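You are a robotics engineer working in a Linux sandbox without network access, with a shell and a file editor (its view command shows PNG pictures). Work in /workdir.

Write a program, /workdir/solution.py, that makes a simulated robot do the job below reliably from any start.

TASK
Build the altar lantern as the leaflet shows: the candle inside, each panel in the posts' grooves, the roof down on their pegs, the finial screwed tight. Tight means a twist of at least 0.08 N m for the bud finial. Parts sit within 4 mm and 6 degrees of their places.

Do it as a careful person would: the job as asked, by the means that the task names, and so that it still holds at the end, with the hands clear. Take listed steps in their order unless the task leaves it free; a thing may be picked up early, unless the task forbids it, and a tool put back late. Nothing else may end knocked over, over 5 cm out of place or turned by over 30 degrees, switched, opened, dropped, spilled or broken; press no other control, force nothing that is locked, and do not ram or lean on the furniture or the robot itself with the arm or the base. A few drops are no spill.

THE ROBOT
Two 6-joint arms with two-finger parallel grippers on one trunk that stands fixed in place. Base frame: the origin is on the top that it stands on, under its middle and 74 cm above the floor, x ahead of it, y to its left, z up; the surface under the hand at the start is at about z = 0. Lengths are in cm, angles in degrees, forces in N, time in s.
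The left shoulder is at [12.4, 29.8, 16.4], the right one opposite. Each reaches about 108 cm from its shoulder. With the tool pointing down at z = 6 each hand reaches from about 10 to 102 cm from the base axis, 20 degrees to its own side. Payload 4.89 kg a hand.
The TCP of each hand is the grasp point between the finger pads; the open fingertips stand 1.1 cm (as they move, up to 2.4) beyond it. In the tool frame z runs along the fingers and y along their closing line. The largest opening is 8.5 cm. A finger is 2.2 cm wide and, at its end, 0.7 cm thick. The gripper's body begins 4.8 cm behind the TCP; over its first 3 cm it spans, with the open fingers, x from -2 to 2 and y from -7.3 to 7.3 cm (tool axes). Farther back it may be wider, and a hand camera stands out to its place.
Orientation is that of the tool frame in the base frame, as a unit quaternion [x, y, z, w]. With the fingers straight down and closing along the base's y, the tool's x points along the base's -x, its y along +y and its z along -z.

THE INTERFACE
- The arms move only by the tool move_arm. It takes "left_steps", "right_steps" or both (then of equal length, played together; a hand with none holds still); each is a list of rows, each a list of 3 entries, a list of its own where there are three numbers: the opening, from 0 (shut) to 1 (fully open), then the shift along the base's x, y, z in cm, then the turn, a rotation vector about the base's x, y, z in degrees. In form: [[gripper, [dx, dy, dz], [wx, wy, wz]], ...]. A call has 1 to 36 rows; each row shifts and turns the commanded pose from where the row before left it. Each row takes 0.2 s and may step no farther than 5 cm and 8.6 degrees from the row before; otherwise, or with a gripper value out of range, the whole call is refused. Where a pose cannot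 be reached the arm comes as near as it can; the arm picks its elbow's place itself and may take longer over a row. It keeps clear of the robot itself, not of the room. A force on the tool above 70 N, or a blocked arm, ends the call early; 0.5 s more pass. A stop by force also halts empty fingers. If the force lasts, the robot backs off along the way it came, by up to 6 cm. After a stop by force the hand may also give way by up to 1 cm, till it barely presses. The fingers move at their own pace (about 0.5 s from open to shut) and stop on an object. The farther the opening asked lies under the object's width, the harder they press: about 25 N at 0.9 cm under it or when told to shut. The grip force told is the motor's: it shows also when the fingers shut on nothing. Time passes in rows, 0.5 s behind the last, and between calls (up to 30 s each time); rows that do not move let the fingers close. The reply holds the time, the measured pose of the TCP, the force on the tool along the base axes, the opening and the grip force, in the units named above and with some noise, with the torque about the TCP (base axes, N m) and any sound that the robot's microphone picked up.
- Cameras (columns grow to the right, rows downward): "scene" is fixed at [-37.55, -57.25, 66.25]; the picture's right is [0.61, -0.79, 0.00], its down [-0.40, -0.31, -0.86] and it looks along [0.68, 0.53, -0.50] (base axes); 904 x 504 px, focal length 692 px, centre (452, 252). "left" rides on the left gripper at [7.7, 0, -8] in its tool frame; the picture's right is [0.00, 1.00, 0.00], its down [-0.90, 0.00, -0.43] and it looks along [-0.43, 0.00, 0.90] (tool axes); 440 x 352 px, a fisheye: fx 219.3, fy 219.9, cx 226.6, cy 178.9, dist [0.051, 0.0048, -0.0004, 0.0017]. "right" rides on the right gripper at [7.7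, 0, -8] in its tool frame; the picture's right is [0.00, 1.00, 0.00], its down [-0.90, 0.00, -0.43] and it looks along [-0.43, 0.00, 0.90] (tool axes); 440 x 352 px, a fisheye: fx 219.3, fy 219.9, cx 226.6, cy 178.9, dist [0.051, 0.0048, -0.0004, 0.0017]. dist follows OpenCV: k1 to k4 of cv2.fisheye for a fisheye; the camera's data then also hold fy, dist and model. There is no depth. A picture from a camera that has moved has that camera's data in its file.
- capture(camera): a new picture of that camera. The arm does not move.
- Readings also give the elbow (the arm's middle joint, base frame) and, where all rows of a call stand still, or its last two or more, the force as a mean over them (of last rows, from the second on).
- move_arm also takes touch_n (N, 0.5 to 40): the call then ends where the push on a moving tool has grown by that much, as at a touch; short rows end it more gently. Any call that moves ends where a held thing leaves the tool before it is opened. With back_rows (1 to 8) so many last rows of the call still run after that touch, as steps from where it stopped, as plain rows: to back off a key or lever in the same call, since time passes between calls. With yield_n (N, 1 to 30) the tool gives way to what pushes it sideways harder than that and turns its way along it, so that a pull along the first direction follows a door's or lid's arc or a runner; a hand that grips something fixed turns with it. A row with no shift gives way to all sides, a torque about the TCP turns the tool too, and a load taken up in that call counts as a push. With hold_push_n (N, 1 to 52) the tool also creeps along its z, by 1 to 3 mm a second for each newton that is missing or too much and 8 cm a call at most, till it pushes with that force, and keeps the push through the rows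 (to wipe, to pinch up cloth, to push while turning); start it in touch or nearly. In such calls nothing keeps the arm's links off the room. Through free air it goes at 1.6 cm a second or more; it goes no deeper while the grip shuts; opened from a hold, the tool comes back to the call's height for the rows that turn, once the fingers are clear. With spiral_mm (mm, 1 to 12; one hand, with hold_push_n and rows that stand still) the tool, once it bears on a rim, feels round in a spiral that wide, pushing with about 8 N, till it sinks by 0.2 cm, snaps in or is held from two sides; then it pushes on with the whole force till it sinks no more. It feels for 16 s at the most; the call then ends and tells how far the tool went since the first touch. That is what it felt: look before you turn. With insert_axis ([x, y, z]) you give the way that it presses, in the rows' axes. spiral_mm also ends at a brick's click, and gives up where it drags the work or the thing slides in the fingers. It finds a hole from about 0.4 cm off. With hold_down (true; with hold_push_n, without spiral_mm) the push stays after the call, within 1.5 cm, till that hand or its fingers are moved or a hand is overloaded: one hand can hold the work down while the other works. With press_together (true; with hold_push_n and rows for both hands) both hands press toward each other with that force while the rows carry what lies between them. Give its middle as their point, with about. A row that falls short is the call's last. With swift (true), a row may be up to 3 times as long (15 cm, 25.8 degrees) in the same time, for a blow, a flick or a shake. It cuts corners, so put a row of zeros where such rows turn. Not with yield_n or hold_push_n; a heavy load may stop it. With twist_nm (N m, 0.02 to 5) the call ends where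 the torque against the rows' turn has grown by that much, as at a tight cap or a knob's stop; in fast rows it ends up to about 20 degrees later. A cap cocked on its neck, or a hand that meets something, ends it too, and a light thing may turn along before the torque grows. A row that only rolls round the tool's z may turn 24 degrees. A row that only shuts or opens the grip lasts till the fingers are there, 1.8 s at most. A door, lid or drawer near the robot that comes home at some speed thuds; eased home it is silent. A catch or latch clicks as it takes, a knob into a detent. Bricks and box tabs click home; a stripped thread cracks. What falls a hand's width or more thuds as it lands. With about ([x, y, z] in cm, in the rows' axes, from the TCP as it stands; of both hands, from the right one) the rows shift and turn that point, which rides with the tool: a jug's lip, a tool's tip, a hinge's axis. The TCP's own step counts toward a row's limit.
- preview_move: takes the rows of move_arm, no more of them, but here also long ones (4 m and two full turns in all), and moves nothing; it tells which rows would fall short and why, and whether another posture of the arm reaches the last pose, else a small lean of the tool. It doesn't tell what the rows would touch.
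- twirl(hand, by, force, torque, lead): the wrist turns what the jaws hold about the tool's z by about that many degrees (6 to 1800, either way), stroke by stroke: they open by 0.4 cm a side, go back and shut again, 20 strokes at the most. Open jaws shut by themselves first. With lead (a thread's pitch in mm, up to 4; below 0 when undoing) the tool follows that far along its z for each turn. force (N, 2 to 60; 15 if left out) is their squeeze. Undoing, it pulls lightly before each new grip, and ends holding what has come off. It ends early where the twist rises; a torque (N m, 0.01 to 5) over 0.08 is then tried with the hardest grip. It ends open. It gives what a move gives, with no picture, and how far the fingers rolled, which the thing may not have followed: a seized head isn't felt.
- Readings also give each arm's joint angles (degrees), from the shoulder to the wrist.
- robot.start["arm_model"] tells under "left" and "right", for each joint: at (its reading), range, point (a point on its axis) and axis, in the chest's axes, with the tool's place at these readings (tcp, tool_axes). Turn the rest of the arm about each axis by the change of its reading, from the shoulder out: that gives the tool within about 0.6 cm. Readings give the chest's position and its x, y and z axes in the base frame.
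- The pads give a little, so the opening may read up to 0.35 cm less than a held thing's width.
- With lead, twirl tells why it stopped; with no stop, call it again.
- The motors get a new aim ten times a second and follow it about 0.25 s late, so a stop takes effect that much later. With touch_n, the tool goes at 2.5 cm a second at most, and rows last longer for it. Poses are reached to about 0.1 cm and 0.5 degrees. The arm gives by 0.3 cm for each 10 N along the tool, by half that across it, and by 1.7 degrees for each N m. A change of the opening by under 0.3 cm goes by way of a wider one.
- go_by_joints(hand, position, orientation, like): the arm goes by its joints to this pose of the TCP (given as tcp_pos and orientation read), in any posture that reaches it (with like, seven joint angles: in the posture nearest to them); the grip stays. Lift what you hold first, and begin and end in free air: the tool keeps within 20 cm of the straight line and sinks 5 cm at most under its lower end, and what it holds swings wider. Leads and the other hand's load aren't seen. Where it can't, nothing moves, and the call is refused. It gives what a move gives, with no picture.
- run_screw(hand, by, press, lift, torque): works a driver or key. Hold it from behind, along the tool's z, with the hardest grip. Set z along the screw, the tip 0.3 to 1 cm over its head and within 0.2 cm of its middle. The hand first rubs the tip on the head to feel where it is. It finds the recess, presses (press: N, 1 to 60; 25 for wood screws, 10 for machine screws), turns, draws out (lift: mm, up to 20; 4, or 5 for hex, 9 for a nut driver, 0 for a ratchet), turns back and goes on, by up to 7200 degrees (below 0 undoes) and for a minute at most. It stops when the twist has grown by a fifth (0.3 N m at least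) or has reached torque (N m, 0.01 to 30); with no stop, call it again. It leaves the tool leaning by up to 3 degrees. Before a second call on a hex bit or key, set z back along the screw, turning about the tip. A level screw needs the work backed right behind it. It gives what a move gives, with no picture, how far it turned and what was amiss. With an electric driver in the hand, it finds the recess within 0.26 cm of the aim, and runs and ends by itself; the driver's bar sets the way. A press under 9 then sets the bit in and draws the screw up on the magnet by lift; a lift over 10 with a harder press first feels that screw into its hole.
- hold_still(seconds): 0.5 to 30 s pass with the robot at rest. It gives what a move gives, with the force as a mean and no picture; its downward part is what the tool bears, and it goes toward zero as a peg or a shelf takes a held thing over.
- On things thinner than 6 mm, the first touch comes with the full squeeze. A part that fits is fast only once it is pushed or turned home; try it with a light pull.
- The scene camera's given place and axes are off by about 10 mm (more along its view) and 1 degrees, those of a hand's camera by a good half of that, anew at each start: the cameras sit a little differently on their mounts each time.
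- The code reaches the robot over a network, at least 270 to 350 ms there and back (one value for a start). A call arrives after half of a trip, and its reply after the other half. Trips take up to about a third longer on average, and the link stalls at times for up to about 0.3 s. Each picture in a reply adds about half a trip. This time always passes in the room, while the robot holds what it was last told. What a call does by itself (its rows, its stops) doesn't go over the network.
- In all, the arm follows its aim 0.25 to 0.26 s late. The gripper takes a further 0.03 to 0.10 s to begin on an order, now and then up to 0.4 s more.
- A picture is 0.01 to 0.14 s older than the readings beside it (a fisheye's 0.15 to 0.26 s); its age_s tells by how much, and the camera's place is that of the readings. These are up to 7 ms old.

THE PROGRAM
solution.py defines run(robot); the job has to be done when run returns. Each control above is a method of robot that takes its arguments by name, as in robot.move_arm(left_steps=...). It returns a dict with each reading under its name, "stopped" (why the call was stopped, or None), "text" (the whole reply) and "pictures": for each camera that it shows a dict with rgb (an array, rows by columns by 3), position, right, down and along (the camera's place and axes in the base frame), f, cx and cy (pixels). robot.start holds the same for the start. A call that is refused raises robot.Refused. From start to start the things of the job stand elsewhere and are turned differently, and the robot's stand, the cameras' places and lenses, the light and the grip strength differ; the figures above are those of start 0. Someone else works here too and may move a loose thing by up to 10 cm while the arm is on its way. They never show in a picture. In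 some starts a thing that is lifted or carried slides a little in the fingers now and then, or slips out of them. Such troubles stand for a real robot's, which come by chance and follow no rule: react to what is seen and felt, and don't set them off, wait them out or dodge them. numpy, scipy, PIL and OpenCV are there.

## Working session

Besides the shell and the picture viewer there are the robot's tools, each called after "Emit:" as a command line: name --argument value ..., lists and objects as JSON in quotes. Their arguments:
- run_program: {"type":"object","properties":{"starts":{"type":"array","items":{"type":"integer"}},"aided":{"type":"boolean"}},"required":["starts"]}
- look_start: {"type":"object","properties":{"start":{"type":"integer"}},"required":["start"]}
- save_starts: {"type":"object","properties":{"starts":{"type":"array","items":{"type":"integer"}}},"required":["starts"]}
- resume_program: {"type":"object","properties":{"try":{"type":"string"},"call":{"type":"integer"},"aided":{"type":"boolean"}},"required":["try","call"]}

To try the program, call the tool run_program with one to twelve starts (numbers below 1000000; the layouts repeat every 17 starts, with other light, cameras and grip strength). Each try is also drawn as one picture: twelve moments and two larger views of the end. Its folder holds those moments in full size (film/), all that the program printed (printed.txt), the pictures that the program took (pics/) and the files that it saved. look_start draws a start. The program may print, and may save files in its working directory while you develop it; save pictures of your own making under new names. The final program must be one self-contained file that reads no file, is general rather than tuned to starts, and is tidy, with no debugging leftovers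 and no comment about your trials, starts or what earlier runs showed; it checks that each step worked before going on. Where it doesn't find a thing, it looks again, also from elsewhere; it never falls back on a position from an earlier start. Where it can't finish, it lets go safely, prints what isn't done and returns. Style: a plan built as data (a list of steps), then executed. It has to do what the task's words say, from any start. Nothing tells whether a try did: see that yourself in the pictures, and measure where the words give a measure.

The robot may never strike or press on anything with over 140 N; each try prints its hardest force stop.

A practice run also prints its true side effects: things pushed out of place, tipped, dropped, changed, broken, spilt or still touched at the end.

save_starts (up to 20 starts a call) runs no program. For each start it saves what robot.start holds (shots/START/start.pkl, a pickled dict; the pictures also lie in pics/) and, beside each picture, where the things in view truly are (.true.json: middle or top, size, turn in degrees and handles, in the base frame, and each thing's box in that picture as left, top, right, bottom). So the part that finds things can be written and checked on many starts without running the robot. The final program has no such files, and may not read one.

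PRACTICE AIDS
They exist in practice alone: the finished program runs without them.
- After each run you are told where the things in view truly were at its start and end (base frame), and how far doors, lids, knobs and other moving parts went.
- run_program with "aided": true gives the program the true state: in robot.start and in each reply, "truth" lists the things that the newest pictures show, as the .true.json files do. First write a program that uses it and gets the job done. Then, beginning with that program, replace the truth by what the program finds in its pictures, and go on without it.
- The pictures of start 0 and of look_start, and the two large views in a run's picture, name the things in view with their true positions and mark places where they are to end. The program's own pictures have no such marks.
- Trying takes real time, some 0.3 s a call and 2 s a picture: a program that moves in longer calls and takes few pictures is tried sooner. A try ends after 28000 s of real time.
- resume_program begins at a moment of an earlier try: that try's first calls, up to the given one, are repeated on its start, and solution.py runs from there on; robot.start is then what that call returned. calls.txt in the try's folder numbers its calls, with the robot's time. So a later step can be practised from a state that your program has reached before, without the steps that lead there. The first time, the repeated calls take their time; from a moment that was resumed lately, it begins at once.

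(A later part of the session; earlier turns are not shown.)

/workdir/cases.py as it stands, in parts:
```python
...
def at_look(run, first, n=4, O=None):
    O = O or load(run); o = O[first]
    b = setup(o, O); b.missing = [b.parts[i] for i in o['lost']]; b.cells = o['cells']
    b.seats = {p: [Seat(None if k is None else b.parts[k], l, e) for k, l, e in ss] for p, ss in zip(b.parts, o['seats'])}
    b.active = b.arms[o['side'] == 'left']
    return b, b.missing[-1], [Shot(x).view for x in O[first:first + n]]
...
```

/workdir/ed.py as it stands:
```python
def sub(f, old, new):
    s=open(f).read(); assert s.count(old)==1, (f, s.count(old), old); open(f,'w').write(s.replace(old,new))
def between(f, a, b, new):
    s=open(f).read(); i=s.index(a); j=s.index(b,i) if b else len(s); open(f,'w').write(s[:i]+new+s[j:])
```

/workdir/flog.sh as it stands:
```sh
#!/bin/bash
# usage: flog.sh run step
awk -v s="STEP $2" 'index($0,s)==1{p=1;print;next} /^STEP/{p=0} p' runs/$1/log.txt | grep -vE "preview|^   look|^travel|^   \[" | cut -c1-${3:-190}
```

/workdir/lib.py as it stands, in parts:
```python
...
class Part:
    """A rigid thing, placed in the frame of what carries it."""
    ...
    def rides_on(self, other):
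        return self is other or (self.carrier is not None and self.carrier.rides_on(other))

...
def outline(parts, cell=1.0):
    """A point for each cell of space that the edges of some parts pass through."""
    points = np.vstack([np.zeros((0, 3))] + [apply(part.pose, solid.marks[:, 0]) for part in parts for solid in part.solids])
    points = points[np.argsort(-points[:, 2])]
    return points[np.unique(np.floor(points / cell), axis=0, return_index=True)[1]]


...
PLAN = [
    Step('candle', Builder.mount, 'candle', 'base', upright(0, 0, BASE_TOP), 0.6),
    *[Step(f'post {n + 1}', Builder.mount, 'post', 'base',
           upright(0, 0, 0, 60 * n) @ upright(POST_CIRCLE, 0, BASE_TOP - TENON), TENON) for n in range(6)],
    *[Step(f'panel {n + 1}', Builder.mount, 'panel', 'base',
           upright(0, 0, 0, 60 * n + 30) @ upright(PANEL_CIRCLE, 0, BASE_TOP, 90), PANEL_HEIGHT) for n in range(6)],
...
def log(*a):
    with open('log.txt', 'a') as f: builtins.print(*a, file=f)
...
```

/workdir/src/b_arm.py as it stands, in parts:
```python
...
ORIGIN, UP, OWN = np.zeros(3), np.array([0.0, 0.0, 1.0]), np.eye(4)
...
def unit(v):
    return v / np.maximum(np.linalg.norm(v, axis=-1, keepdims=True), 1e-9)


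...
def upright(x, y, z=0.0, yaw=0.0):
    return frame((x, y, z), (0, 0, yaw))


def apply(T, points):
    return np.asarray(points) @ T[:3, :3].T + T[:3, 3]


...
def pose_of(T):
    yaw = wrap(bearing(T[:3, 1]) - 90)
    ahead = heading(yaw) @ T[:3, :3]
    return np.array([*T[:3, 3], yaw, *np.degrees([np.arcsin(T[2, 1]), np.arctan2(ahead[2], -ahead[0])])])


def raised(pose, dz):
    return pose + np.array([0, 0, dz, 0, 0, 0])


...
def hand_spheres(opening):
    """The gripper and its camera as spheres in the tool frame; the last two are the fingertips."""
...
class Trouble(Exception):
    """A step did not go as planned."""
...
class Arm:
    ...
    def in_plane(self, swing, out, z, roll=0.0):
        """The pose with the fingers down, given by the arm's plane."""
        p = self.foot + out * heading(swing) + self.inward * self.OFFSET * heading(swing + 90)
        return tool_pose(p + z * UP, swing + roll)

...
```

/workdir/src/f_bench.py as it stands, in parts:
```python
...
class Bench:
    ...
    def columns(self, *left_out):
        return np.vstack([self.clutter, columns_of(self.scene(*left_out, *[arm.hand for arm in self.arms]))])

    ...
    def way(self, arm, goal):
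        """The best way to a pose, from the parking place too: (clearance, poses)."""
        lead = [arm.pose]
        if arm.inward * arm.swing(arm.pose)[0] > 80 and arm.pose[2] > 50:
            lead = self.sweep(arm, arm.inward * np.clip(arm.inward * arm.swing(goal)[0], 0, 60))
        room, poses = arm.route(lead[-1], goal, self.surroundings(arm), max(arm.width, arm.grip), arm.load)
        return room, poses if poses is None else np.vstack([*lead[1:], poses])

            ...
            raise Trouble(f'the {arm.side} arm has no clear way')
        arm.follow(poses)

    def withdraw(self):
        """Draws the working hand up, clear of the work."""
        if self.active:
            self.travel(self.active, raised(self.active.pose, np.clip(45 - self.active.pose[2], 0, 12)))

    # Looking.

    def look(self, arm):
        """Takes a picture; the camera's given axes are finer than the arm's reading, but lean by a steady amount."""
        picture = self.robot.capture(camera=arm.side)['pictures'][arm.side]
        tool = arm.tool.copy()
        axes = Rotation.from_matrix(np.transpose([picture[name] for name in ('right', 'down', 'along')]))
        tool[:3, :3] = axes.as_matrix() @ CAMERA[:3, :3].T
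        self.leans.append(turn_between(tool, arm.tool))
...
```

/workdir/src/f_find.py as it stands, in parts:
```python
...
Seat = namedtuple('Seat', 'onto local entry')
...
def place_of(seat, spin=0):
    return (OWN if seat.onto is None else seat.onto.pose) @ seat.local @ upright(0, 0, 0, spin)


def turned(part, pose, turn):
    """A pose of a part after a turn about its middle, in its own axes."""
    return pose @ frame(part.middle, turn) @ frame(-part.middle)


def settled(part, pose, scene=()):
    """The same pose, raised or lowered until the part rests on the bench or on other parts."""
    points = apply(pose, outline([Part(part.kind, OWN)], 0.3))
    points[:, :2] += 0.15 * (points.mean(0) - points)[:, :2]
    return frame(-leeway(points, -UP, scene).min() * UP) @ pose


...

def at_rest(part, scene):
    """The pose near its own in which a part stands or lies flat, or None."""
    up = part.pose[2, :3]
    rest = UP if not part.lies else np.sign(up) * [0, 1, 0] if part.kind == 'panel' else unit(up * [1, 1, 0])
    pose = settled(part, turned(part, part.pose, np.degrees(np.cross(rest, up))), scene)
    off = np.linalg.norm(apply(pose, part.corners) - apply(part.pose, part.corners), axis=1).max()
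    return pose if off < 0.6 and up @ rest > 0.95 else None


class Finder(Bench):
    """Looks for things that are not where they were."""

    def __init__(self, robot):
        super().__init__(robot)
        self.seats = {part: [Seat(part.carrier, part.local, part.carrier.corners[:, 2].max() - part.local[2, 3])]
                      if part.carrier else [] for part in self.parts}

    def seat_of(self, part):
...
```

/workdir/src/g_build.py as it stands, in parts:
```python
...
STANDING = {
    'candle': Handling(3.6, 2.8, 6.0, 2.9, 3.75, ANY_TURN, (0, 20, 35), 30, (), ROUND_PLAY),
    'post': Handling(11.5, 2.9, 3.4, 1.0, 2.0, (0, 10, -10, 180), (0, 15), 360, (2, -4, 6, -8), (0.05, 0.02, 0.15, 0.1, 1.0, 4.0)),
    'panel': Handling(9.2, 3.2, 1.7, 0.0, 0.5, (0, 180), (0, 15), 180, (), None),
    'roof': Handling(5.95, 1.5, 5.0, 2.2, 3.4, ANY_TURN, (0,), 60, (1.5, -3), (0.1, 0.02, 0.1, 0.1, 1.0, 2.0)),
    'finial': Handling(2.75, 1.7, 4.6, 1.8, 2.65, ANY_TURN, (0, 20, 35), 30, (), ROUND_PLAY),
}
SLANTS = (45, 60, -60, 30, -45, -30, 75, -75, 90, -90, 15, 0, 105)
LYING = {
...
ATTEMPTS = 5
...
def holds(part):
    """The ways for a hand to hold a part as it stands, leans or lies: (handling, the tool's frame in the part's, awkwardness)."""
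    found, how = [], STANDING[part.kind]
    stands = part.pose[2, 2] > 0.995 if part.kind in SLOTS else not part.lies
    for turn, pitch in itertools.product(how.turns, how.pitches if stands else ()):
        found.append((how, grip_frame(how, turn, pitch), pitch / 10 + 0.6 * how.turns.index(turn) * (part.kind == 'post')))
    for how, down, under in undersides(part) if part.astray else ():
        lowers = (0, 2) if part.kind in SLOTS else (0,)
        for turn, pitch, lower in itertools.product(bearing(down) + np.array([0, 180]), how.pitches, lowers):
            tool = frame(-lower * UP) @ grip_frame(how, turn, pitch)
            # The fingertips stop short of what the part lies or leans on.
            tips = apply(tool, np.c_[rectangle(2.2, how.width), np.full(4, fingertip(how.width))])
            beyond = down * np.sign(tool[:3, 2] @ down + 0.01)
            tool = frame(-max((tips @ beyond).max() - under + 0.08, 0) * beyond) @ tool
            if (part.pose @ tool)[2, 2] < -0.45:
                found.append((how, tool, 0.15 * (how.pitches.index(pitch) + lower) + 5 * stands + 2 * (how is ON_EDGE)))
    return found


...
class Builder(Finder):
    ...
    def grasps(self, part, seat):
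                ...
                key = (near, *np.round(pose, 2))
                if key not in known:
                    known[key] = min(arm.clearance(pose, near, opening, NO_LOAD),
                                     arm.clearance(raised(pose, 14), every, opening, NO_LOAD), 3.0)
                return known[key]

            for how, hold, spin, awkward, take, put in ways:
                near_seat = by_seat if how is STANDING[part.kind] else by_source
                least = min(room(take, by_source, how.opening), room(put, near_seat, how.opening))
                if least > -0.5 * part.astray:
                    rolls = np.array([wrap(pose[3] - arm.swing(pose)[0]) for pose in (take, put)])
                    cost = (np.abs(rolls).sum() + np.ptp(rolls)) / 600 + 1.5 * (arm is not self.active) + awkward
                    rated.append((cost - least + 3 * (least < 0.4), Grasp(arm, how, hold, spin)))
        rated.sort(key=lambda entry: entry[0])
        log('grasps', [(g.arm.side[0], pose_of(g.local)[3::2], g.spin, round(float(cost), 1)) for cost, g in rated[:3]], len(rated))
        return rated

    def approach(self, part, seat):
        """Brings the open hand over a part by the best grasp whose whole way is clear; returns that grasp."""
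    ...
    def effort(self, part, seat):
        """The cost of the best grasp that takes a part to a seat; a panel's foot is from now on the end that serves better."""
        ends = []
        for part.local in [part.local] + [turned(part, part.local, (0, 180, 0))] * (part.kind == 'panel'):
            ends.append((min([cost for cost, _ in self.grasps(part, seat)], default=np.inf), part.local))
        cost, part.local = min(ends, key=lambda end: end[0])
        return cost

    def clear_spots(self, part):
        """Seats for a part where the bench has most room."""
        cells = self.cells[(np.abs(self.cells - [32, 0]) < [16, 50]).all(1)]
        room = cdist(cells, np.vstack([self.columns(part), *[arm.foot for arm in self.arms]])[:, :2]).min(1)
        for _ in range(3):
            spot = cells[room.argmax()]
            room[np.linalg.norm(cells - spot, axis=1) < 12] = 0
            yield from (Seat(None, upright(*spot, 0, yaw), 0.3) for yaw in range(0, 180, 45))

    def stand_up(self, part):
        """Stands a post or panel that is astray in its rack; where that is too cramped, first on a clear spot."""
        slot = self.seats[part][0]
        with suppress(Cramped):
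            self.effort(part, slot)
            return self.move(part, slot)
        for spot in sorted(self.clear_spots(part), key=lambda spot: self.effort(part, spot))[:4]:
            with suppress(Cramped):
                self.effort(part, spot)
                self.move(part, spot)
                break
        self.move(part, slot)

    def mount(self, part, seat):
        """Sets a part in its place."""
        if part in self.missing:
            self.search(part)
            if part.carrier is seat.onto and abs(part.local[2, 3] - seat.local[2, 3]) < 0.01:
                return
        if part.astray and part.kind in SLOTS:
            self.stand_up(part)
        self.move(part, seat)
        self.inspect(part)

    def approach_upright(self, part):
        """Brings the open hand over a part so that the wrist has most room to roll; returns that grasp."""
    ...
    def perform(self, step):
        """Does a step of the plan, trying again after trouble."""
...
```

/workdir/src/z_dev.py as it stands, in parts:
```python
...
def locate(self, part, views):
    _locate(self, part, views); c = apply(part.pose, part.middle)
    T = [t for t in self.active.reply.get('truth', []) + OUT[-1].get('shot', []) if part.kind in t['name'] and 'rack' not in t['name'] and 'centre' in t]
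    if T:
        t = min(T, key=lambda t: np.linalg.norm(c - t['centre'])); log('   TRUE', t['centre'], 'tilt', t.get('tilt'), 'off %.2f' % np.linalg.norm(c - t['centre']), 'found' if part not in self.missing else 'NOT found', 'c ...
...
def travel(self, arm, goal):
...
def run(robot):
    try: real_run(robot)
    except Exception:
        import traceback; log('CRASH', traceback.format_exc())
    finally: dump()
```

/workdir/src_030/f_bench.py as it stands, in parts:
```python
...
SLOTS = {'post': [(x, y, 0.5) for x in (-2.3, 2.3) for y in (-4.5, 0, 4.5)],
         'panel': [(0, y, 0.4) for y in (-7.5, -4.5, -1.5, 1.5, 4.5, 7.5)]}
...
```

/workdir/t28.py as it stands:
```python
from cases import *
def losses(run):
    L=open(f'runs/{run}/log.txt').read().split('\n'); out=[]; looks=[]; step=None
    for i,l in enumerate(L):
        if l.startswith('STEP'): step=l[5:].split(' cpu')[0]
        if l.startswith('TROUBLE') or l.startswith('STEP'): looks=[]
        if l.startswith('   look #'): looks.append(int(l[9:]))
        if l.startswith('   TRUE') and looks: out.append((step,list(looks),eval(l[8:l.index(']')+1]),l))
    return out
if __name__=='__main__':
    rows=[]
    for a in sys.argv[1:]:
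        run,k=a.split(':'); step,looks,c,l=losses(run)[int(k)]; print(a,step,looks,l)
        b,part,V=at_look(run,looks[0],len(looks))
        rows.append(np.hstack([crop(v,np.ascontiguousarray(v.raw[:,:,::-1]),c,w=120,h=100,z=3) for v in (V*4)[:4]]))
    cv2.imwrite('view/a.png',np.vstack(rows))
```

```bash
cd /workdir; ./flog.sh 035_start812 "post 1" | grep -v "locate trial" | head -30; awk -v s="STEP post 1" 'index($0,s)==1{p=1;print;next} /^STEP/{p=0} p' runs/035_start812/log.txt | grep -v "locate trial" | tail -62 | head -42 | cut -c1-200; ./flog.sh 035_start816 "post 1" | grep -v "locate trial" | head -50
```

```text
STEP post 1 cpu 73
grasps [('r', array([0., 0.]), 0, -1.2), ('r', array([10.,  0.]), 0, -0.7), ('r', array([-10.,   0.]), 0, 0.0)] 10
approach right [0. 0.] 0 room 2.5 2.5
sight post rack 0.93 941 [ 0.08  0.02  0.    0.    0.   -0.  ]
shown post 0.95 [ 0.01  0.   -0.02  0.01  0.07  1.77]
shown post 0.76 [ 0.   -0.02  0.01 -0.07 -0.04  0.15]
held post [0.87 0.77 0.69 0.69 0.66 0.66 0.63 0.58] foot [-0.01  0.01 -0.01] turn [ 0.01  0.01 -0.18]
INJECT post 1 ('carry', (1, -0.16))
   dropped at [ 25.16  38.25  23.86 -14.95   0.     0.  ] None
TROUBLE it slipped out of the fingers
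TROUBLE the right arm has no clear way
TROUBLE the right arm has no clear way
TROUBLE the right arm has no clear way
TROUBLE the right arm has no clear way
CRASH Traceback (most recent call last):
  File "solution.py", line 1778, in run
    builder.perform(to_do[0])
    ~~~~~~~~~~~~~~~^^^^^^^^^^
  File "solution.py", line 1803, in perform
    def perform(self, step): NOW[0] = step.name; return _perform(self, step)
                                                        ~~~~~~~~^^^^^^^^^^^^
  File "solution.py", line 1728, in perform
    raise Trouble(f'{step.name} failed {ATTEMPTS} times')
<run_path>.Trouble: post 1 failed 5 times

STEP post 1 cpu 73
grasps [('r', array([0., 0.]), 0, -1.2), ('r', array([10.,  0.]), 0, -0.7), ('r', array([-10.,   0.]), 0, 0.0)] 10
travel left [ 15.19  13.29  52.   -45.86   0.     0.  ] room 2.5
   [282] l 12r  pose=[ 15.33  13.26  51.81 -45.9    0.21  -0.09] miss=[ 1.45 -0.31 -1.9 ] F=[ 0.1 -0.4  0.4] w=6.04 g=0.2  
   [286] l 14r  pose=[ -15.8    21.29   51.97 -109.95   -0.07    0.09] miss=[ 0.26  0.79 -0.3 ] F=[-0.3 -0.8 -0.3] w=6.04 g=0.0  
approach right [0. 0.] 0 room 2.5 2.5
   preview every row is in reach
   [293] r 27r  pose=[ 25.    38.5   17.8  -15.06   0.24   0.08] miss=[-1.79  0.27  0.12] F=[0.7 0.6 0.1] w=3.39 g=0.1  
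   look #34
sight post rack 0.93 941 [ 0.08  0.02  0.    0.    0.   -0.  ]
shown post 0.95 [ 0.01  0.   -0.02  0.01  0.07  1.77]
shown post 0.76 [ 0.   -0.02  0.01 -0.07 -0.04  0.15]
   [296] r 2r {'touch_n': 6} pose=[ 25.29  38.46  17.49 -15.06   0.24   0.08] miss=[-0.95 -0.02  0.02] F=[-0.1 -0.1  1.1] w=3.39 g=0.1  
   [297] r 2r {'touch_n': 6} pose=[ 25.28  38.45  17.18 -15.06   0.24   0.08] miss=[-0.8  -0.24 -0.07] F=[ 0.3  0.  -0.2] w=3.39 g=0.1  
   [298] r 2r {'touch_n': 6} pose=[ 25.27  38.49  16.82 -15.06   0.24   0.08] miss=[-0.74 -0.05 -0.71] F=[0.2 0.4 0.3] w=3.39 g=0.0  
   [299] r 2r {'touch_n': 6} pose=[ 25.31  38.47  16.62 -15.06   0.24   0.08] miss=[-0.26 -0.14 -0.39] F=[ 0.9 -0.5 -0.3] w=3.39 g=0.1  
   [301] r 2r {'touch_n': 6} pose=[ 25.31  38.46  16.63 -15.06   0.24   0.08] miss=[ 0.14 -0.29 -0.03] F=[-0.4  0.2  0.9] w=3.39 g=0.0  
   [302] r 2r {'touch_n': 6} pose=[ 25.31  38.46  16.63 -15.06   0.24   0.08] miss=[ 0.55 -0.41  0.31] F=[-0.3  0.4 -0.3] w=3.39 g=0.1  
   [303] r 2r {'touch_n': 6} pose=[ 25.2   38.48  16.54 -15.06   0.24   0.08] miss=[-0.15 -0.34 -0.25] F=[-0.4  0.3  0.4] w=3.39 g=0.2  
   [306] r 8r {'touch_n': 6} pose=[ 25.19  38.49  12.85 -15.06   0.24   0.08] miss=[-0.25 -0.24  0.25] F=[0.  0.5 0.5] w=3.39 g=0.1  
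   [307] r 2r {'touch_n': 6} pose=[ 25.32  38.52  12.6  -15.06   0.24   0.08] miss=[ 0.49  0.17 -0.13] F=[-0.9  0.2  0.4] w=3.39 g=0.0  
   [308] r 2r {'touch_n': 6} pose=[ 25.21  38.54  12.42 -15.06   0.24   0.08] miss=[-0.13  0.73  0.07] F=[0.5 0.5 0.1] w=3.39 g=0.1  
   [310] r 2r {'touch_n': 6} pose=[ 25.25  38.42  12.23 -15.06   0.24   0.08] miss=[-0.12  0.04  0.27] F=[-0.5  0.7  0.6] w=3.39 g=0.1  
   [311] r 2r {'touch_n': 6} pose=[ 25.28  38.49  11.94 -15.06   0.13   0.1 ] miss=[ 0.1   0.29 -0.33] F=[-0.8  0.4 -0.4] w=3.39 g=0.1  
   [312] r 2r  pose=[ 25.28  38.49  11.96 -15.06   0.13   0.1 ] miss=[ 0.1   0.29 -0.13] F=[ 0.2 -0.1  0.1] w=1.96 g=34.8  
   [314] r 7r  pose=[ 25.27  38.45  14.94 -15.06   0.24   0.08] miss=[-0.   -0.11 -0.33] F=[0.4 0.  0. ] w=1.96 g=34.4  
   look #35
held post [0.87 0.77 0.69 0.69 0.66 0.66 0.63 0.58] foot [-0.01  0.01 -0.01] turn [ 0.01  0.01 -0.18]
INJECT post 1 ('carry', (1, -0.16))
   dropped at [ 25.16  38.25  23.86 -14.95   0.     0.  ] None
   [319] r 2r  pose=[ 25.16  38.25  23.88 -14.95  -0.11   0.01] miss=[0.  0.  0.2] F=[-0.2  0.   0.7] w=1.04 g=0.0  
   [321] r 2r  pose=[ 25.16  38.25  23.88 -14.95  -0.11   0.01] miss=[0.  0.  0.2] F=[ 0.1 -0.1 -0.3] w=3.46 g=0.1  
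   [323] r 7r  pose=[ 25.24  38.32  29.63 -14.95  -0.11   0.01] miss=[ 0.8   0.7  -0.18] F=[-0.1  0.9 -0.1] w=3.46 g=0.1  
TROUBLE it slipped out of the fingers
travel right [ 25.24  38.32  41.63 -14.95  -0.11   0.01] room -100.0
TROUBLE the right arm has no clear way
travel right [ 25.24  38.32  41.63 -14.95  -0.11   0.01] room -100.0
TROUBLE the right arm has no clear way
travel right [ 25.24  38.32  41.63 -14.95  -0.11   0.01] room -100.0
TROUBLE the right arm has no clear way
travel right [ 25.24  38.32  41.63 -14.95  -0.11   0.01] room -100.0
TROUBLE the right arm has no clear way
STEP post 1 cpu 71
grasps [('l', array([0., 0.]), 0, -2.8), ('l', array([10.,  0.]), 0, -2.2), ('l', array([-10.,   0.]), 0, -1.7)] 16
approach left [0. 0.] 0 room 2.5 2.5
sight post rack 0.88 889 [ 0.01  0.03  0.    0.    0.   -0.08]
shown post 0.89 [ 0.02 -0.   -0.04  0.01  0.09 -0.44]
shown post 0.68 [-0.03  0.   -0.06  0.02 -0.1  -0.18]
held post [0.87 0.73 0.63 0.65 0.64 0.63 0.6  0.58] foot [-0.03 -0.01 -0.02] turn [0.01 0.09 0.16]
INJECT post 1 ('carry', (3, 0.78))
   dropped at [18.32  6.56 27.02 -5.73  0.11 -0.01] None
TROUBLE it slipped out of the fingers
locate seats [1.03, 1.03, 0.29]
LOCATE post 1.03 [18.03 10.14  8.9 ] [-0.  0.  1.]
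   TRUE [18.0, 10.1, 8.9] tilt 0 off 0.05 found carrier None
grasps [('l', array([-10.,  15.]), 0, 6.3), ('r', array([-10.,  15.]), 0, 7.9), ('l', array([-56.57,   0.  ]), 0, 9.6)] 22
grasps [('l', array([-10.,  15.]), 0, 6.3), ('r', array([-10.,  15.]), 0, 7.9), ('l', array([-56.57,   0.  ]), 0, 9.6)] 22
approach left [-10.  15.] 0 room 2.5 2.5
sight post 0.83 199 [ 0.04 -0.   -0.   -0.    0.   -0.46]
TROUBLE the fingers met something by the post
grasps [('l', array([-10.,  15.]), 0, 6.2), ('r', array([-10.,  15.]), 0, 7.9), ('l', array([-56.57,   0.  ]), 0, 9.6)] 22
grasps [('l', array([-10.,  15.]), 0, 6.2), ('r', array([-10.,  15.]), 0, 7.9), ('l', array([-56.57,   0.  ]), 0, 9.6)] 22
approach left [-10.  15.] 0 room 2.5 2.5
sight post 0.84 198 [-0.01  0.02  0.   -0.    0.   -0.75]
TROUBLE the fingers met something by the post
grasps [('l', array([-10.,  15.]), 0, 6.2), ('r', array([-10.,  15.]), 0, 7.9), ('l', array([-56.57,   0.  ]), 0, 9.6)] 22
grasps [('l', array([-10.,  15.]), 0, 6.2), ('r', array([-10.,  15.]), 0, 7.9), ('l', array([-56.57,   0.  ]), 0, 9.6)] 22
approach left [-10.  15.] 0 room 2.5 2.5
sight post 0.90 198 [ 0.02  0.01 -0.   -0.    0.   -0.8 ]
held post [0.91 0.79 0.78 0.73 0.64 0.61 0.57 0.53] foot [ 0.03 -0.01 -0.04] turn [-0.63  0.27 -2.44]
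held post [0.9  0.79 0.78 0.77 0.63 0.6  0.54 0.53] foot [ 0.03 -0.01 -0.03] turn [-0.69  0.32 -2.71]
sight post rack 0.91 777 [0.01 0.   0.   0.   0.   0.01]
PROBE post [0. 0. 0.]
ENTRY False foot mm [-0.12 -0.45 10.47]
HOME True foot mm [ 0.23  1.04 -0.03]
grasps [('l', array([0., 0.]), 0, -2.8), ('l', array([10.,  0.]), 0, -2.2), ('l', array([-10.,   0.]), 0, -1.7)] 16
approach left [0. 0.] 0 room 2.5 2.5
sight post rack 0.89 883 [-0.02  0.05  0.    0.    0.   -0.34]
shown post 0.92 [ 0.04  0.02 -0.05  0.07  0.08 -0.7 ]
shown post 0.73 [-0.04 -0.02 -0.05 -0.1  -0.12  0.26]
held post [0.88 0.74 0.64 0.64 0.63 0.62 0.6  0.58] foot [-0.01  0.01 -0.09] turn [-0.06  0.15 -0.15]
held post [0.91 0.85 0.72 0.61 0.6  0.59 0.55 0.54] foot [-0.03  0.01 -0.04] turn [-0.07  0.28 -0.15]
sight base 0.99 485 [-0.01  0.01  0.    0.    0.    0.1 ]
PROBE post [0. 0. 0.]
ENTRY True foot mm [ 0.57 -0.19 17.7 ]
PUSHED 0 foot mm [ 0.27 -0.28  5.5 ]
HOME True foot mm [ 0.38 -0.67  1.4 ]
sight base 0.98 571 [ 0.03 -0.02  0.    0.    0.   -0.29]
shown post 0.91 [ 0.02 -0.   -0.    0.05  0.09  0.03]
```

```bash
cd /workdir; OMP_NUM_THREADS=1 python3 t28.py 035_start813:0 035_start814:0 035_start815:0 035_start816:2 035_start817:0; ./flog.sh 035_start817 "post 1" | grep -v "locate trial" | head -60 | cut -c1-160; ./flog.sh 035_start813 "post 2" | grep -v "locate trial" | sed -n 8,40p | cut -c1-160
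```

```text
035_start813:0 post 2 [45, 46, 47, 48]    TRUE [29.1, 20.0, 3.1] tilt 113 off 0.09 found carrier None
035_start814:0 post 2 [40, 41, 42, 43]    TRUE [21.2, 9.9, 3.0] tilt 112 off 0.04 found carrier None
035_start815:0 post 2 [39, 40, 41, 42]    TRUE [16.0, 27.7, 2.9] tilt 111 off 0.10 found carrier None
035_start816:2 post 6 [77, 78, 79, 80]    TRUE [30.3, 18.4, 3.2] tilt 90 off 1.16 found carrier None
035_start817:0 post 1 [36, 37, 38, 39]    TRUE [13.4, 2.5, 2.4] tilt 105 off 0.05 found carrier None
STEP post 1 cpu 71
grasps [('l', array([-10.,   0.]), 0, -1.6), ('l', array([0., 0.]), 0, -1.5), ('l', array([-180.,    0.]), 0, -0.8)] 12
approach left [-10.   0.] 0 room 2.5 2.5
sight post rack 0.89 980 [ 0.01  0.06  0.    0.    0.   -0.07]
shown post 0.90 [ 0.04 -0.03 -0.12 -0.09  0.32 -2.51]
shown post 0.74 [-0.02  0.03 -0.04  0.06 -0.15 -0.15]
held post [0.86 0.78 0.72 0.7  0.65 0.66 0.67 0.61] foot [-0.03  0.02  0.09] turn [-0.04  0.01  2.01]
INJECT post 1 ('carry', (1, 0.43))
   dropped at [ 9.76  8.58 24.14  3.44  0.11  0.  ] None
TROUBLE it slipped out of the fingers
locate seats [0.29, 0.29, 0.26]
LOCATE post 0.83 [13.42  2.51  2.35] [ 0.2  -0.95 -0.25]
   TRUE [13.4, 2.5, 2.4] tilt 105 off 0.05 found carrier None
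grasps [] 0
grasps [] 0
grasps [('l', array([ 50.64, -60.  ]), 180, 3.9)] 1
grasps [('l', array([ 50.64, -60.  ]), 180, 0.0), ('l', array([-129.36,   45.  ]), 180, 3.8), ('l', array([ 50.64, -60.  ]), 180, 4.2)] 3
grasps [] 0
grasps [('r', array([-129.36,   60.  ]), 0, 1.5), ('r', array([ 50.64, -60.  ]), 0, 1.6), ('r', array([-129.36,   45.  ]), 0, 5.6)] 3
grasps [('l', array([ 50.64, -60.  ]), 180, 4.5), ('r', array([ 50.64, -60.  ]), 180, 5.7)] 2
grasps [('l', array([-129.36,   45.  ]), 180, -1.0), ('l', array([-129.36,   45.  ]), 180, -0.6), ('l', array([-129.36,   60.  ]), 180, 3.6)] 11
grasps [('l', array([ 50.64, -60.  ]), 180, 0.0), ('r', array([ 50.64, -60.  ]), 180, 1.8)] 2
grasps [('r', array([-129.36,   60.  ]), 0, 1.5), ('r', array([ 50.64, -60.  ]), 0, 1.6), ('r', array([ 50.64, -60.  ]), 180, 1.6)] 10
grasps [('l', array([-129.36,   45.  ]), 0, -2.0), ('l', array([-129.36,   45.  ]), 0, -1.1), ('l', array([-129.36,   60.  ]), 0, -0.6)] 7
grasps [] 0
grasps [('r', array([ 50.64, -60.  ]), 180, 1.3), ('r', array([ 50.64, -75.  ]), 180, 1.3), ('r', array([ 50.64, -60.  ]), 180, 1.5)] 8
grasps [('r', array([ 50.64, -60.  ]), 180, 1.2), ('r', array([ 50.64, -60.  ]), 180, 1.5), ('r', array([-129.36,   60.  ]), 180, 1.6)] 10
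grasps [('l', array([-129.36,   45.  ]), 0, -2.0), ('l', array([-129.36,   45.  ]), 0, -1.1), ('l', array([-129.36,   60.  ]), 0, -0.6)] 7
grasps [('l', array([-129.36,   45.  ]), 0, -2.0), ('l', array([-129.36,   45.  ]), 0, -1.1), ('l', array([-129.36,   60.  ]), 0, -0.6)] 7
approach left [-129.36   45.  ] 0 room 2.5 2.5
approach left [-129.36   45.  ] 0 room 2.5 2.5
approach left [-129.36   60.  ] 0 room 2.5 2.5
approach left [ 50.64 -60.  ] 0 room 1.0 2.5
approach left [ 50.64 -60.  ] 0 room 1.3 2.5
approach left [ 50.64 -75.  ] 0 room 2.5 1.1
approach right [ 50.64 -60.  ] 0 room 2.5 2.5
grasps [('l', array([-129.36,   45.  ]), 180, 0.5), ('l', array([-129.36,   45.  ]), 180, 0.9), ('r', array([-129.36,   60.  ]), 180, 3.6)] 11
grasps [('l', array([-129.36,   45.  ]), 180, 0.5), ('l', array([-129.36,   45.  ]), 180, 0.9), ('r', array([-129.36,   60.  ]), 180, 3.6)] 11
approach left [-129.36   45.  ] 180 room 2.5 2.5
sight post 0.68 144 [0.01 0.02 0.08 0.12 0.14 1.1 ]
sight finial 1.00 8 [0.1  0.01 0.   0.   0.   0.01]
held post [0.61 0.55 0.46] foot [ 0.15  0.04 -0.11] turn [2.4  0.91 2.44]
held post [0.72 0.71 0.63] foot [ 0.14  0.08 -0.1 ] turn [2.05 0.84 2.15]
PROBE post [0. 0. 0.]
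ENTRY True foot mm [0.29 0.66 0.73]
HOME True foot mm [0.29 0.66 0.73]
grasps [('r', array([-180.,    0.]), 0, 0.8), ('r', array([0., 0.]), 0, 1.1), ('r', array([-10.,   0.]), 0, 1.3)] 7
approach right [-180.    0.] 0 room 2.5 2.5
sight post 0.28 99 [ 0.25 -0.46 -0.    0.    0.   -0.17]
locate seats [0.35, 0.35, 0.42, 0.2]
LOCATE post 0.96 [20.05 36.34  1.  ] [ 0.46  0.89 -0.  ]
   TRUE [20.1, 36.4, 1.0] tilt 90 off 0.08 found carrier None
grasps [] 0
TROUBLE no arm can take the post to its place
grasps [] 0
grasps [] 0
grasps [] 0
grasps [] 0
grasps [] 0
grasps [] 0
INJECT post 2 ('carry', (3, -0.01))
   dropped at [ 20.46  19.84  31.07 -21.43   0.3   -0.29] None
TROUBLE it slipped out of the fingers
locate seats [0.29, 0.29, 0.32]
LOCATE post 0.82 [29.09 20.07  3.17] [ 0.92 -0.03 -0.39]
   TRUE [29.1, 20.0, 3.1] tilt 113 off 0.09 found carrier None
grasps [] 0
grasps [] 0
grasps [] 0
grasps [] 0
grasps [] 0
grasps [] 0
grasps [] 0
grasps [] 0
grasps [] 0
grasps [] 0
grasps [] 0
grasps [] 0
grasps [] 0
grasps [] 0
grasps [] 0
grasps [] 0
grasps [] 0
grasps [] 0
grasps [] 0
grasps [] 0
grasps [] 0
grasps [] 0
grasps [] 0
TROUBLE no arm can take the post to its place
grasps [] 0
grasps [] 0
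grasps [] 0
```

View /workdir/view/a.png

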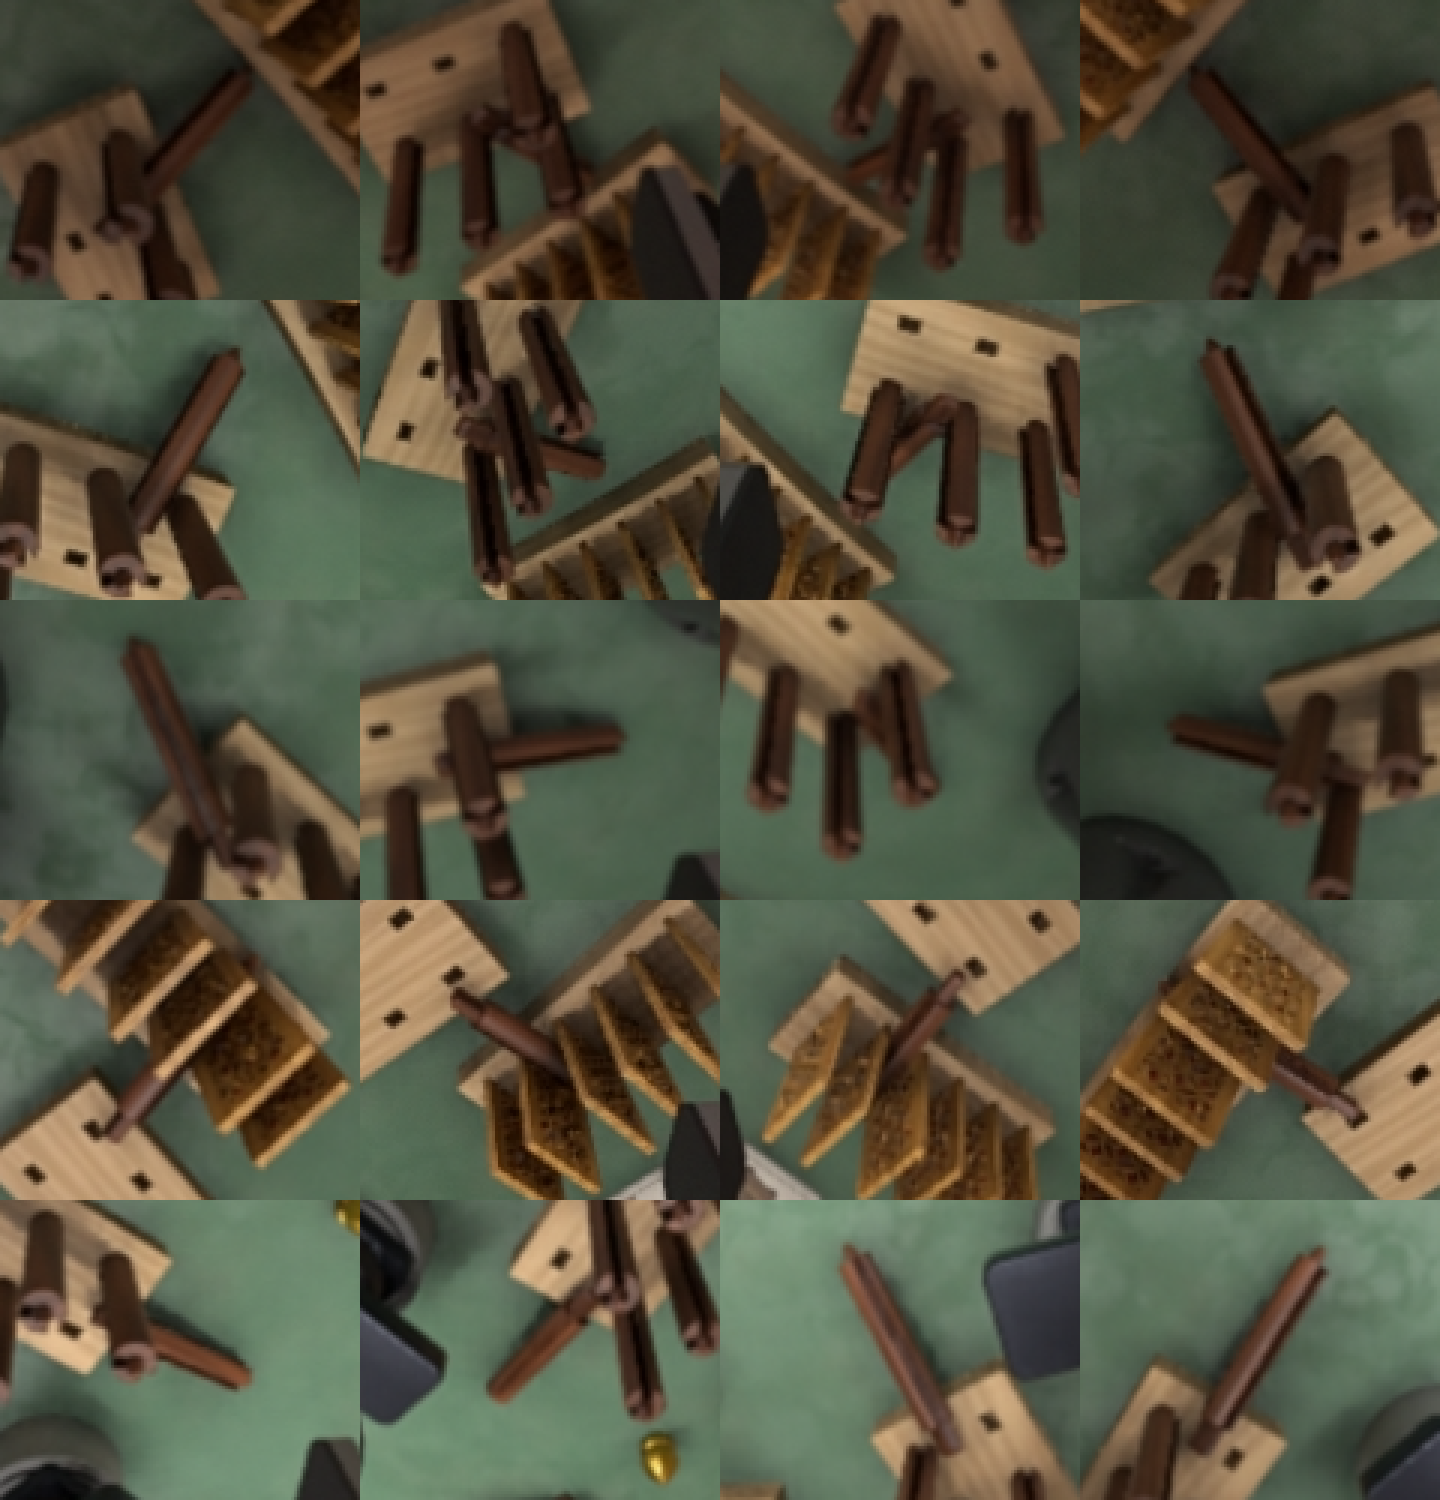

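```bash
cd /workdir; python3 - <<'E'
from ed import *
f='src/f_find.py'
between(f,'def at_rest(part, scene):','class Finder(','''def levelled(part):
    """The pose nearest to its own in which a part stands, lies flat or (a panel) is on its edge."""
    up = part.pose[2, :3]
    if part.kind == 'panel':
        rest = np.sign(up) * (np.arange(3) == np.abs(up).argmax())
    else:
        rest = unit(up * [1, 1, 0]) if part.lies else UP
    return turned(part, part.pose, unit(np.cross(rest, up)) * np.degrees(np.arccos(min(up @ rest, 1))))


def at_rest(part, scene):
    """The level pose in which a part rests on something, if that is near its own; or None."""
    pose = settled(part, levelled(part), scene)
    off = np.linalg.norm(apply(pose, part.corners) - apply(part.pose, part.corners), axis=1).max()
    return pose if off < 0.6 and pose[2, :3] @ part.pose[2, :3] > 0.95 else None


''')
f='src/g_build.py'
sub(f,'90, -90, 15, 0, 105)','90, -90, 15, 0, 105, -105)')
sub(f,'''        lowers = (0, 2) if part.kind in SLOTS else (0,)
''','''        lowers = {'post': (0, 2, 4, 6), 'panel': (0, 2)}.get(part.kind, (0,))
''')
sub(f,'''            if (part.pose @ tool)[2, 2] < -0.45:
''','''            body = hand_spheres(how.opening)[:5]
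            if (part.pose @ tool)[2, 2] < -0.45 and (cdist(edges, apply(tool, body[:, :3])) > body[:, 3] + 0.3).all():
''')
sub(f,'''    found, how = [], STANDING[part.kind]
''','''    found, how, edges = [], STANDING[part.kind], outline([Part(part.kind, OWN)])
''')
sub(f,'''                least = min(room(take, by_source, how.opening), room(put, near_seat, how.opening))
                if least > -0.5 * part.astray:
''','''                least = room(take, by_source, how.opening)
                least = min(least, room(put, near_seat, how.opening)) if least > -0.5 else least
                if least > -0.5 * part.astray:
''')
between(f,'    def clear_spots(self, part):','    def mount(self, part, seat):','''    def clear_spots(self, part):
        """Seats where the bench has most room for a part to rest much as it does now."""
        cells = self.cells[(np.abs(self.cells - [32, 0]) < [16, 50]).all(1)]
        room = cdist(cells, np.vstack([self.columns(part), *[arm.foot for arm in self.arms]])[:, :2]).min(1)
        level = settled(part, levelled(part))
        level[:2, 3] -= apply(level, part.middle)[:2]
        for _ in range(3):
            spot = cells[room.argmax()]
            room[np.linalg.norm(cells - spot, axis=1) < 12] = 0
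            yield from (Seat(None, upright(*spot, 0, yaw) @ level, 0.5) for yaw in range(0, 360, 60))

    def detour(self, part, spot, seat):
        """The cost of taking a part to a seat by way of a spot."""
        here, part.local = part.local, spot.local
        onward, part.local = self.effort(part, seat), here
        return onward + (self.effort(part, spot) if onward < np.inf else 0)

    def stand_up(self, part):
        """Stands a post or panel that is astray in its rack; where that is too cramped, by way of a clear spot."""
        slot = self.seats[part][0]
        with suppress(Cramped):
            self.effort(part, slot)
            return self.move(part, slot)
        rated = [(self.detour(part, spot, slot), spot) for spot in list(self.clear_spots(part))]
        for cost, spot in sorted(rated, key=lambda entry: entry[0])[:4]:
            if cost < np.inf:
                with suppress(Cramped):
                    self.effort(part, spot)
                    self.move(part, spot)
                    break
        self.effort(part, slot)
        self.move(part, slot)

''')
between(f,'    def perform(self, step):',None,'''    def perform(self, step):
        """Does a step of the plan, trying again after trouble; a post or panel that is hemmed in waits for a later step."""
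        spares = [part for part in self.parts if part.kind == step.kind
                  and not (part.kind in SLOTS and part.rides_on(self.things['base']))]
        for _ in range(ATTEMPTS):
            try:
                return step.action(self, spares[0], Seat(self.things[step.onto], step.local, step.entry))
            except Trouble as trouble:
                print(f'{step.name}: {trouble}')
                log('TROUBLE', trouble)
                if isinstance(trouble, Cramped):
                    spares.append(spares.pop(0))
        raise Trouble(f'{step.name} failed {ATTEMPTS} times')
''')
f='src/f_bench.py'
between(f,'    def withdraw(self):','    # Looking.','''    def withdraw(self):
        """Draws the working hand up, clear of the work; an arm that is stretched too far for that is also drawn in."""
        arm = self.active
        if arm:
            goal = raised(arm.pose, np.clip(45 - arm.pose[2], 0, 12))
            swing, out = arm.swing(arm.pose)
            self.travel(arm, goal if self.way(arm, goal)[0] >= 0.5 else arm.in_plane(swing, np.clip(out - 15, 27, 55), 42))

''')
E
./build.sh src/y_run.py src/z_dev.py; cat > t21.py <<'E'
from t28 import *
import multiprocessing as mp
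def one(a):
    run,(step,looks,c,l)=a
    b,part,V=at_look(run,looks[0],len(looks)); del L[:]; b.locate(part,V); p=apply(part.pose,part.middle)
    out=f"{run[-3:]} {step} {l[8:].split('off')[0]} off {np.linalg.norm(p-c):.2f} {'MISSING' if part in b.missing else ''}"
    if part in b.missing or not part.astray or part.kind not in SLOTS: return out
    def move(part,seat):
        nonlocal out
        g=b.approach(part,seat); out+=f"\n    move {g.arm.side} {pose_of(g.local).round(1)[[1,2,3,5]]} {pose_of(part.pose@g.local).round(0)} -> {pose_of(place_of(seat,g.spin)@g.local).round(0)} {[l for l in L if l.startswith('grasps')][-1][-12:]} {L[-2][-14:]}"; part.carrier,part.local=seat.onto,seat.local@upright(0,0,0,g.spin)
    b.move=move; t=time.time(); base=b.things['base']
    while True:
        try: b.stand_up(part); break
        except Trouble as e: out+=f'\n    FAIL {e}'
        rest=[p for p in b.parts if p.kind==part.kind and p is not part and not p.rides_on(base)]
        if not rest: break
        n=sum(p.kind==part.kind and p.rides_on(base) for p in b.parts); rest[0].carrier=base; rest[0].local=next(s.local for s in PLAN if s.name==f'{part.kind} {n+1}')
    return out+' %.0fs'%(time.time()-t)
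if __name__=='__main__':
    jobs=[]
    for a in sys.argv[1:]:
        if ':' in a: r,k=a.split(':'); jobs.append((r,losses(r)[int(k)]))
        else: jobs+=[(r.split('/')[-1],x) for r in sorted(glob.glob(f'runs/{a}*')) for x in losses(r.split('/')[-1])]
    with mp.Pool(2) as P:
        for r in P.imap(one,jobs): print(r,flush=True)
E
OMP_NUM_THREADS=1 timeout 570 python3 t21.py 035 034_start806:4 034_start808:3
```

```text
813 post 2 [29.1, 20.0, 3.1] tilt 113  off 0.09 
    move right [ 0.1  5.5 -3.4 90. ] [ 29.  20.   5.  -2.   0. -23.] -> [ 46. -41.   2. -62.   0.  -0.] , 0, 5.7)] 4 0 room 2.5 2.4
    move right [ 0.1  5.5 -3.4 60. ] [ 46. -41.   3. -62.   0. -30.] -> [ 19.  21.   6. -25.   0.  60.] , 0, 4.9)] 3 0 room 2.5 2.5 44s
814 post 2 [21.2, 9.9, 3.0] tilt 112  off 0.04 
    FAIL no arm can take the post to its place
    FAIL no arm can take the post to its place
    move left [-0.4  7.5 16.1 90. ] [ 23.  10.   4.  12.  -0. -22.] -> [24. 27.  2. 12. -0. -0.]  0, 6.1)] 10 0 room 2.5 2.5
    FAIL no arm can take the post to its place
    move right [-0.5  9.5 16.1 60. ] [ 26.  28.   3.  12.  -0. -30.] -> [  44.  -48.    3. -108.   -0.  -30.] 0, -1.3)] 42 0 room 2.5 2.5
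    move right [-0.3  9.5 16.1 30. ] [  44.  -48.    2. -108.   -0.  -60.] -> [  14.   10.   10. -137.    0.   30.] 180, 3.8)] 1 0 room 2.5 2.5 167s
815 post 2 [16.0, 27.7, 2.9] tilt 111  off 0.10 
    move right [-1.3  9.5 62.8 90. ] [ 17.  31.   3.  70.   0. -21.] -> [ 27.  35.   2. -50.   0.   0.] , 0, 6.3)] 5 0 room 2.5 2.5
    move left [-1.4  9.5 62.8 45. ] [ 27.  35.   3. -50.   0. -45.] -> [12. 18. 10. 64.  0. 45.] , 0, 5.4)] 9 0 room 2.5 1.9 47s
816 post 1 [18.0, 10.1, 8.9] tilt 0  off 0.05 
    move left [  0.   11.7 -10.   15. ] [ 18.  10.  14. -12.  -0.  15.] -> [ 18.   9.  12. -10.   0.  15.]  0, 9.6)] 14 0 room 2.5 2.5 3s
816 post 4 [29.5, 8.1, 2.0] tilt 100  off 0.08 
    move left [ -0.2   9.5 174.8  60. ] [ 33.   8.   3.  -1.   0. -40.] -> [21.  9. 10. -5.  0. 60.] , 0, 3.9)] 5 0 room 2.5 2.4 3s
816 post 6 [30.3, 18.4, 3.2] tilt 90  off 1.16 
    move left [  1.7   5.5 -96.2 105. ] [28. 18.  5.  9. -0. 15.] -> [ 36. -16.   3.  69.  -0.  15.]  0, 5.6)] 14 0 room 2.5 2.5
    move left [  1.7   9.5  83.8 -60. ] [  37.  -12.    3. -111.   -0.   30.] -> [  23.   16.   10. -102.    0.  -60.] 0, -1.3)] 26 0 room 2.5 2.5 54s
817 post 1 [13.4, 2.5, 2.4] tilt 105  off 0.05 
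    move left [   1.3    9.5 -129.4   60. ] [ 14.  -1.   3. -78.  -0. -44.] -> [ 19. -45.   3.  42.   0. -30.] 0, -1.1)] 18 0 room 2.5 2.5
    move left [   1.     9.5 -129.4   30. ] [ 19. -45.   2.  42.   0. -60.] -> [ 9.  7. 10. 64.  0. 30.] 180, 5.2)] 4 0 room 2.5 2.5 37s
817 post 1 [20.1, 36.4, 1.0] tilt 90  off 34.78 MISSING
806 panel 4 [34.5, 13.5, 2.5] tilt 90  off 0.08 
    move left [-2.  6. 90. 60.] [ 34.  12.   4. -95.  -0. -30.] -> [ 18. -45.   2.  25.  -0. -30.] , 0, 6.4)] 3 0 room 2.5 2.5
    move left [-1.7  7.9 90.  30. ] [ 20. -44.   2.  25.  -0. -60.] -> [35. 18.  8. 85.  0. 30.] , 0, 3.4)] 7 0 room 2.5 2.5 90s
808 panel 3 [46.5, 22.8, 4.8] tilt 118  off 0.04 
    move left [  0.    8.6   0.  105. ] [ 50.  23.   4.  -4.   0. -13.] -> [ 20. -14.   3. -64.  -0.  15.] 180, 4.6)] 5 0 room 2.5 2.5
    move left [ 0.   8.6  0.  30. ] [ 20. -14.   3. -64.  -0. -60.] -> [41. 23.  9. -4.  0. 30.] 180, 7.9)] 5 0 room 2.5 2.5 80s
```

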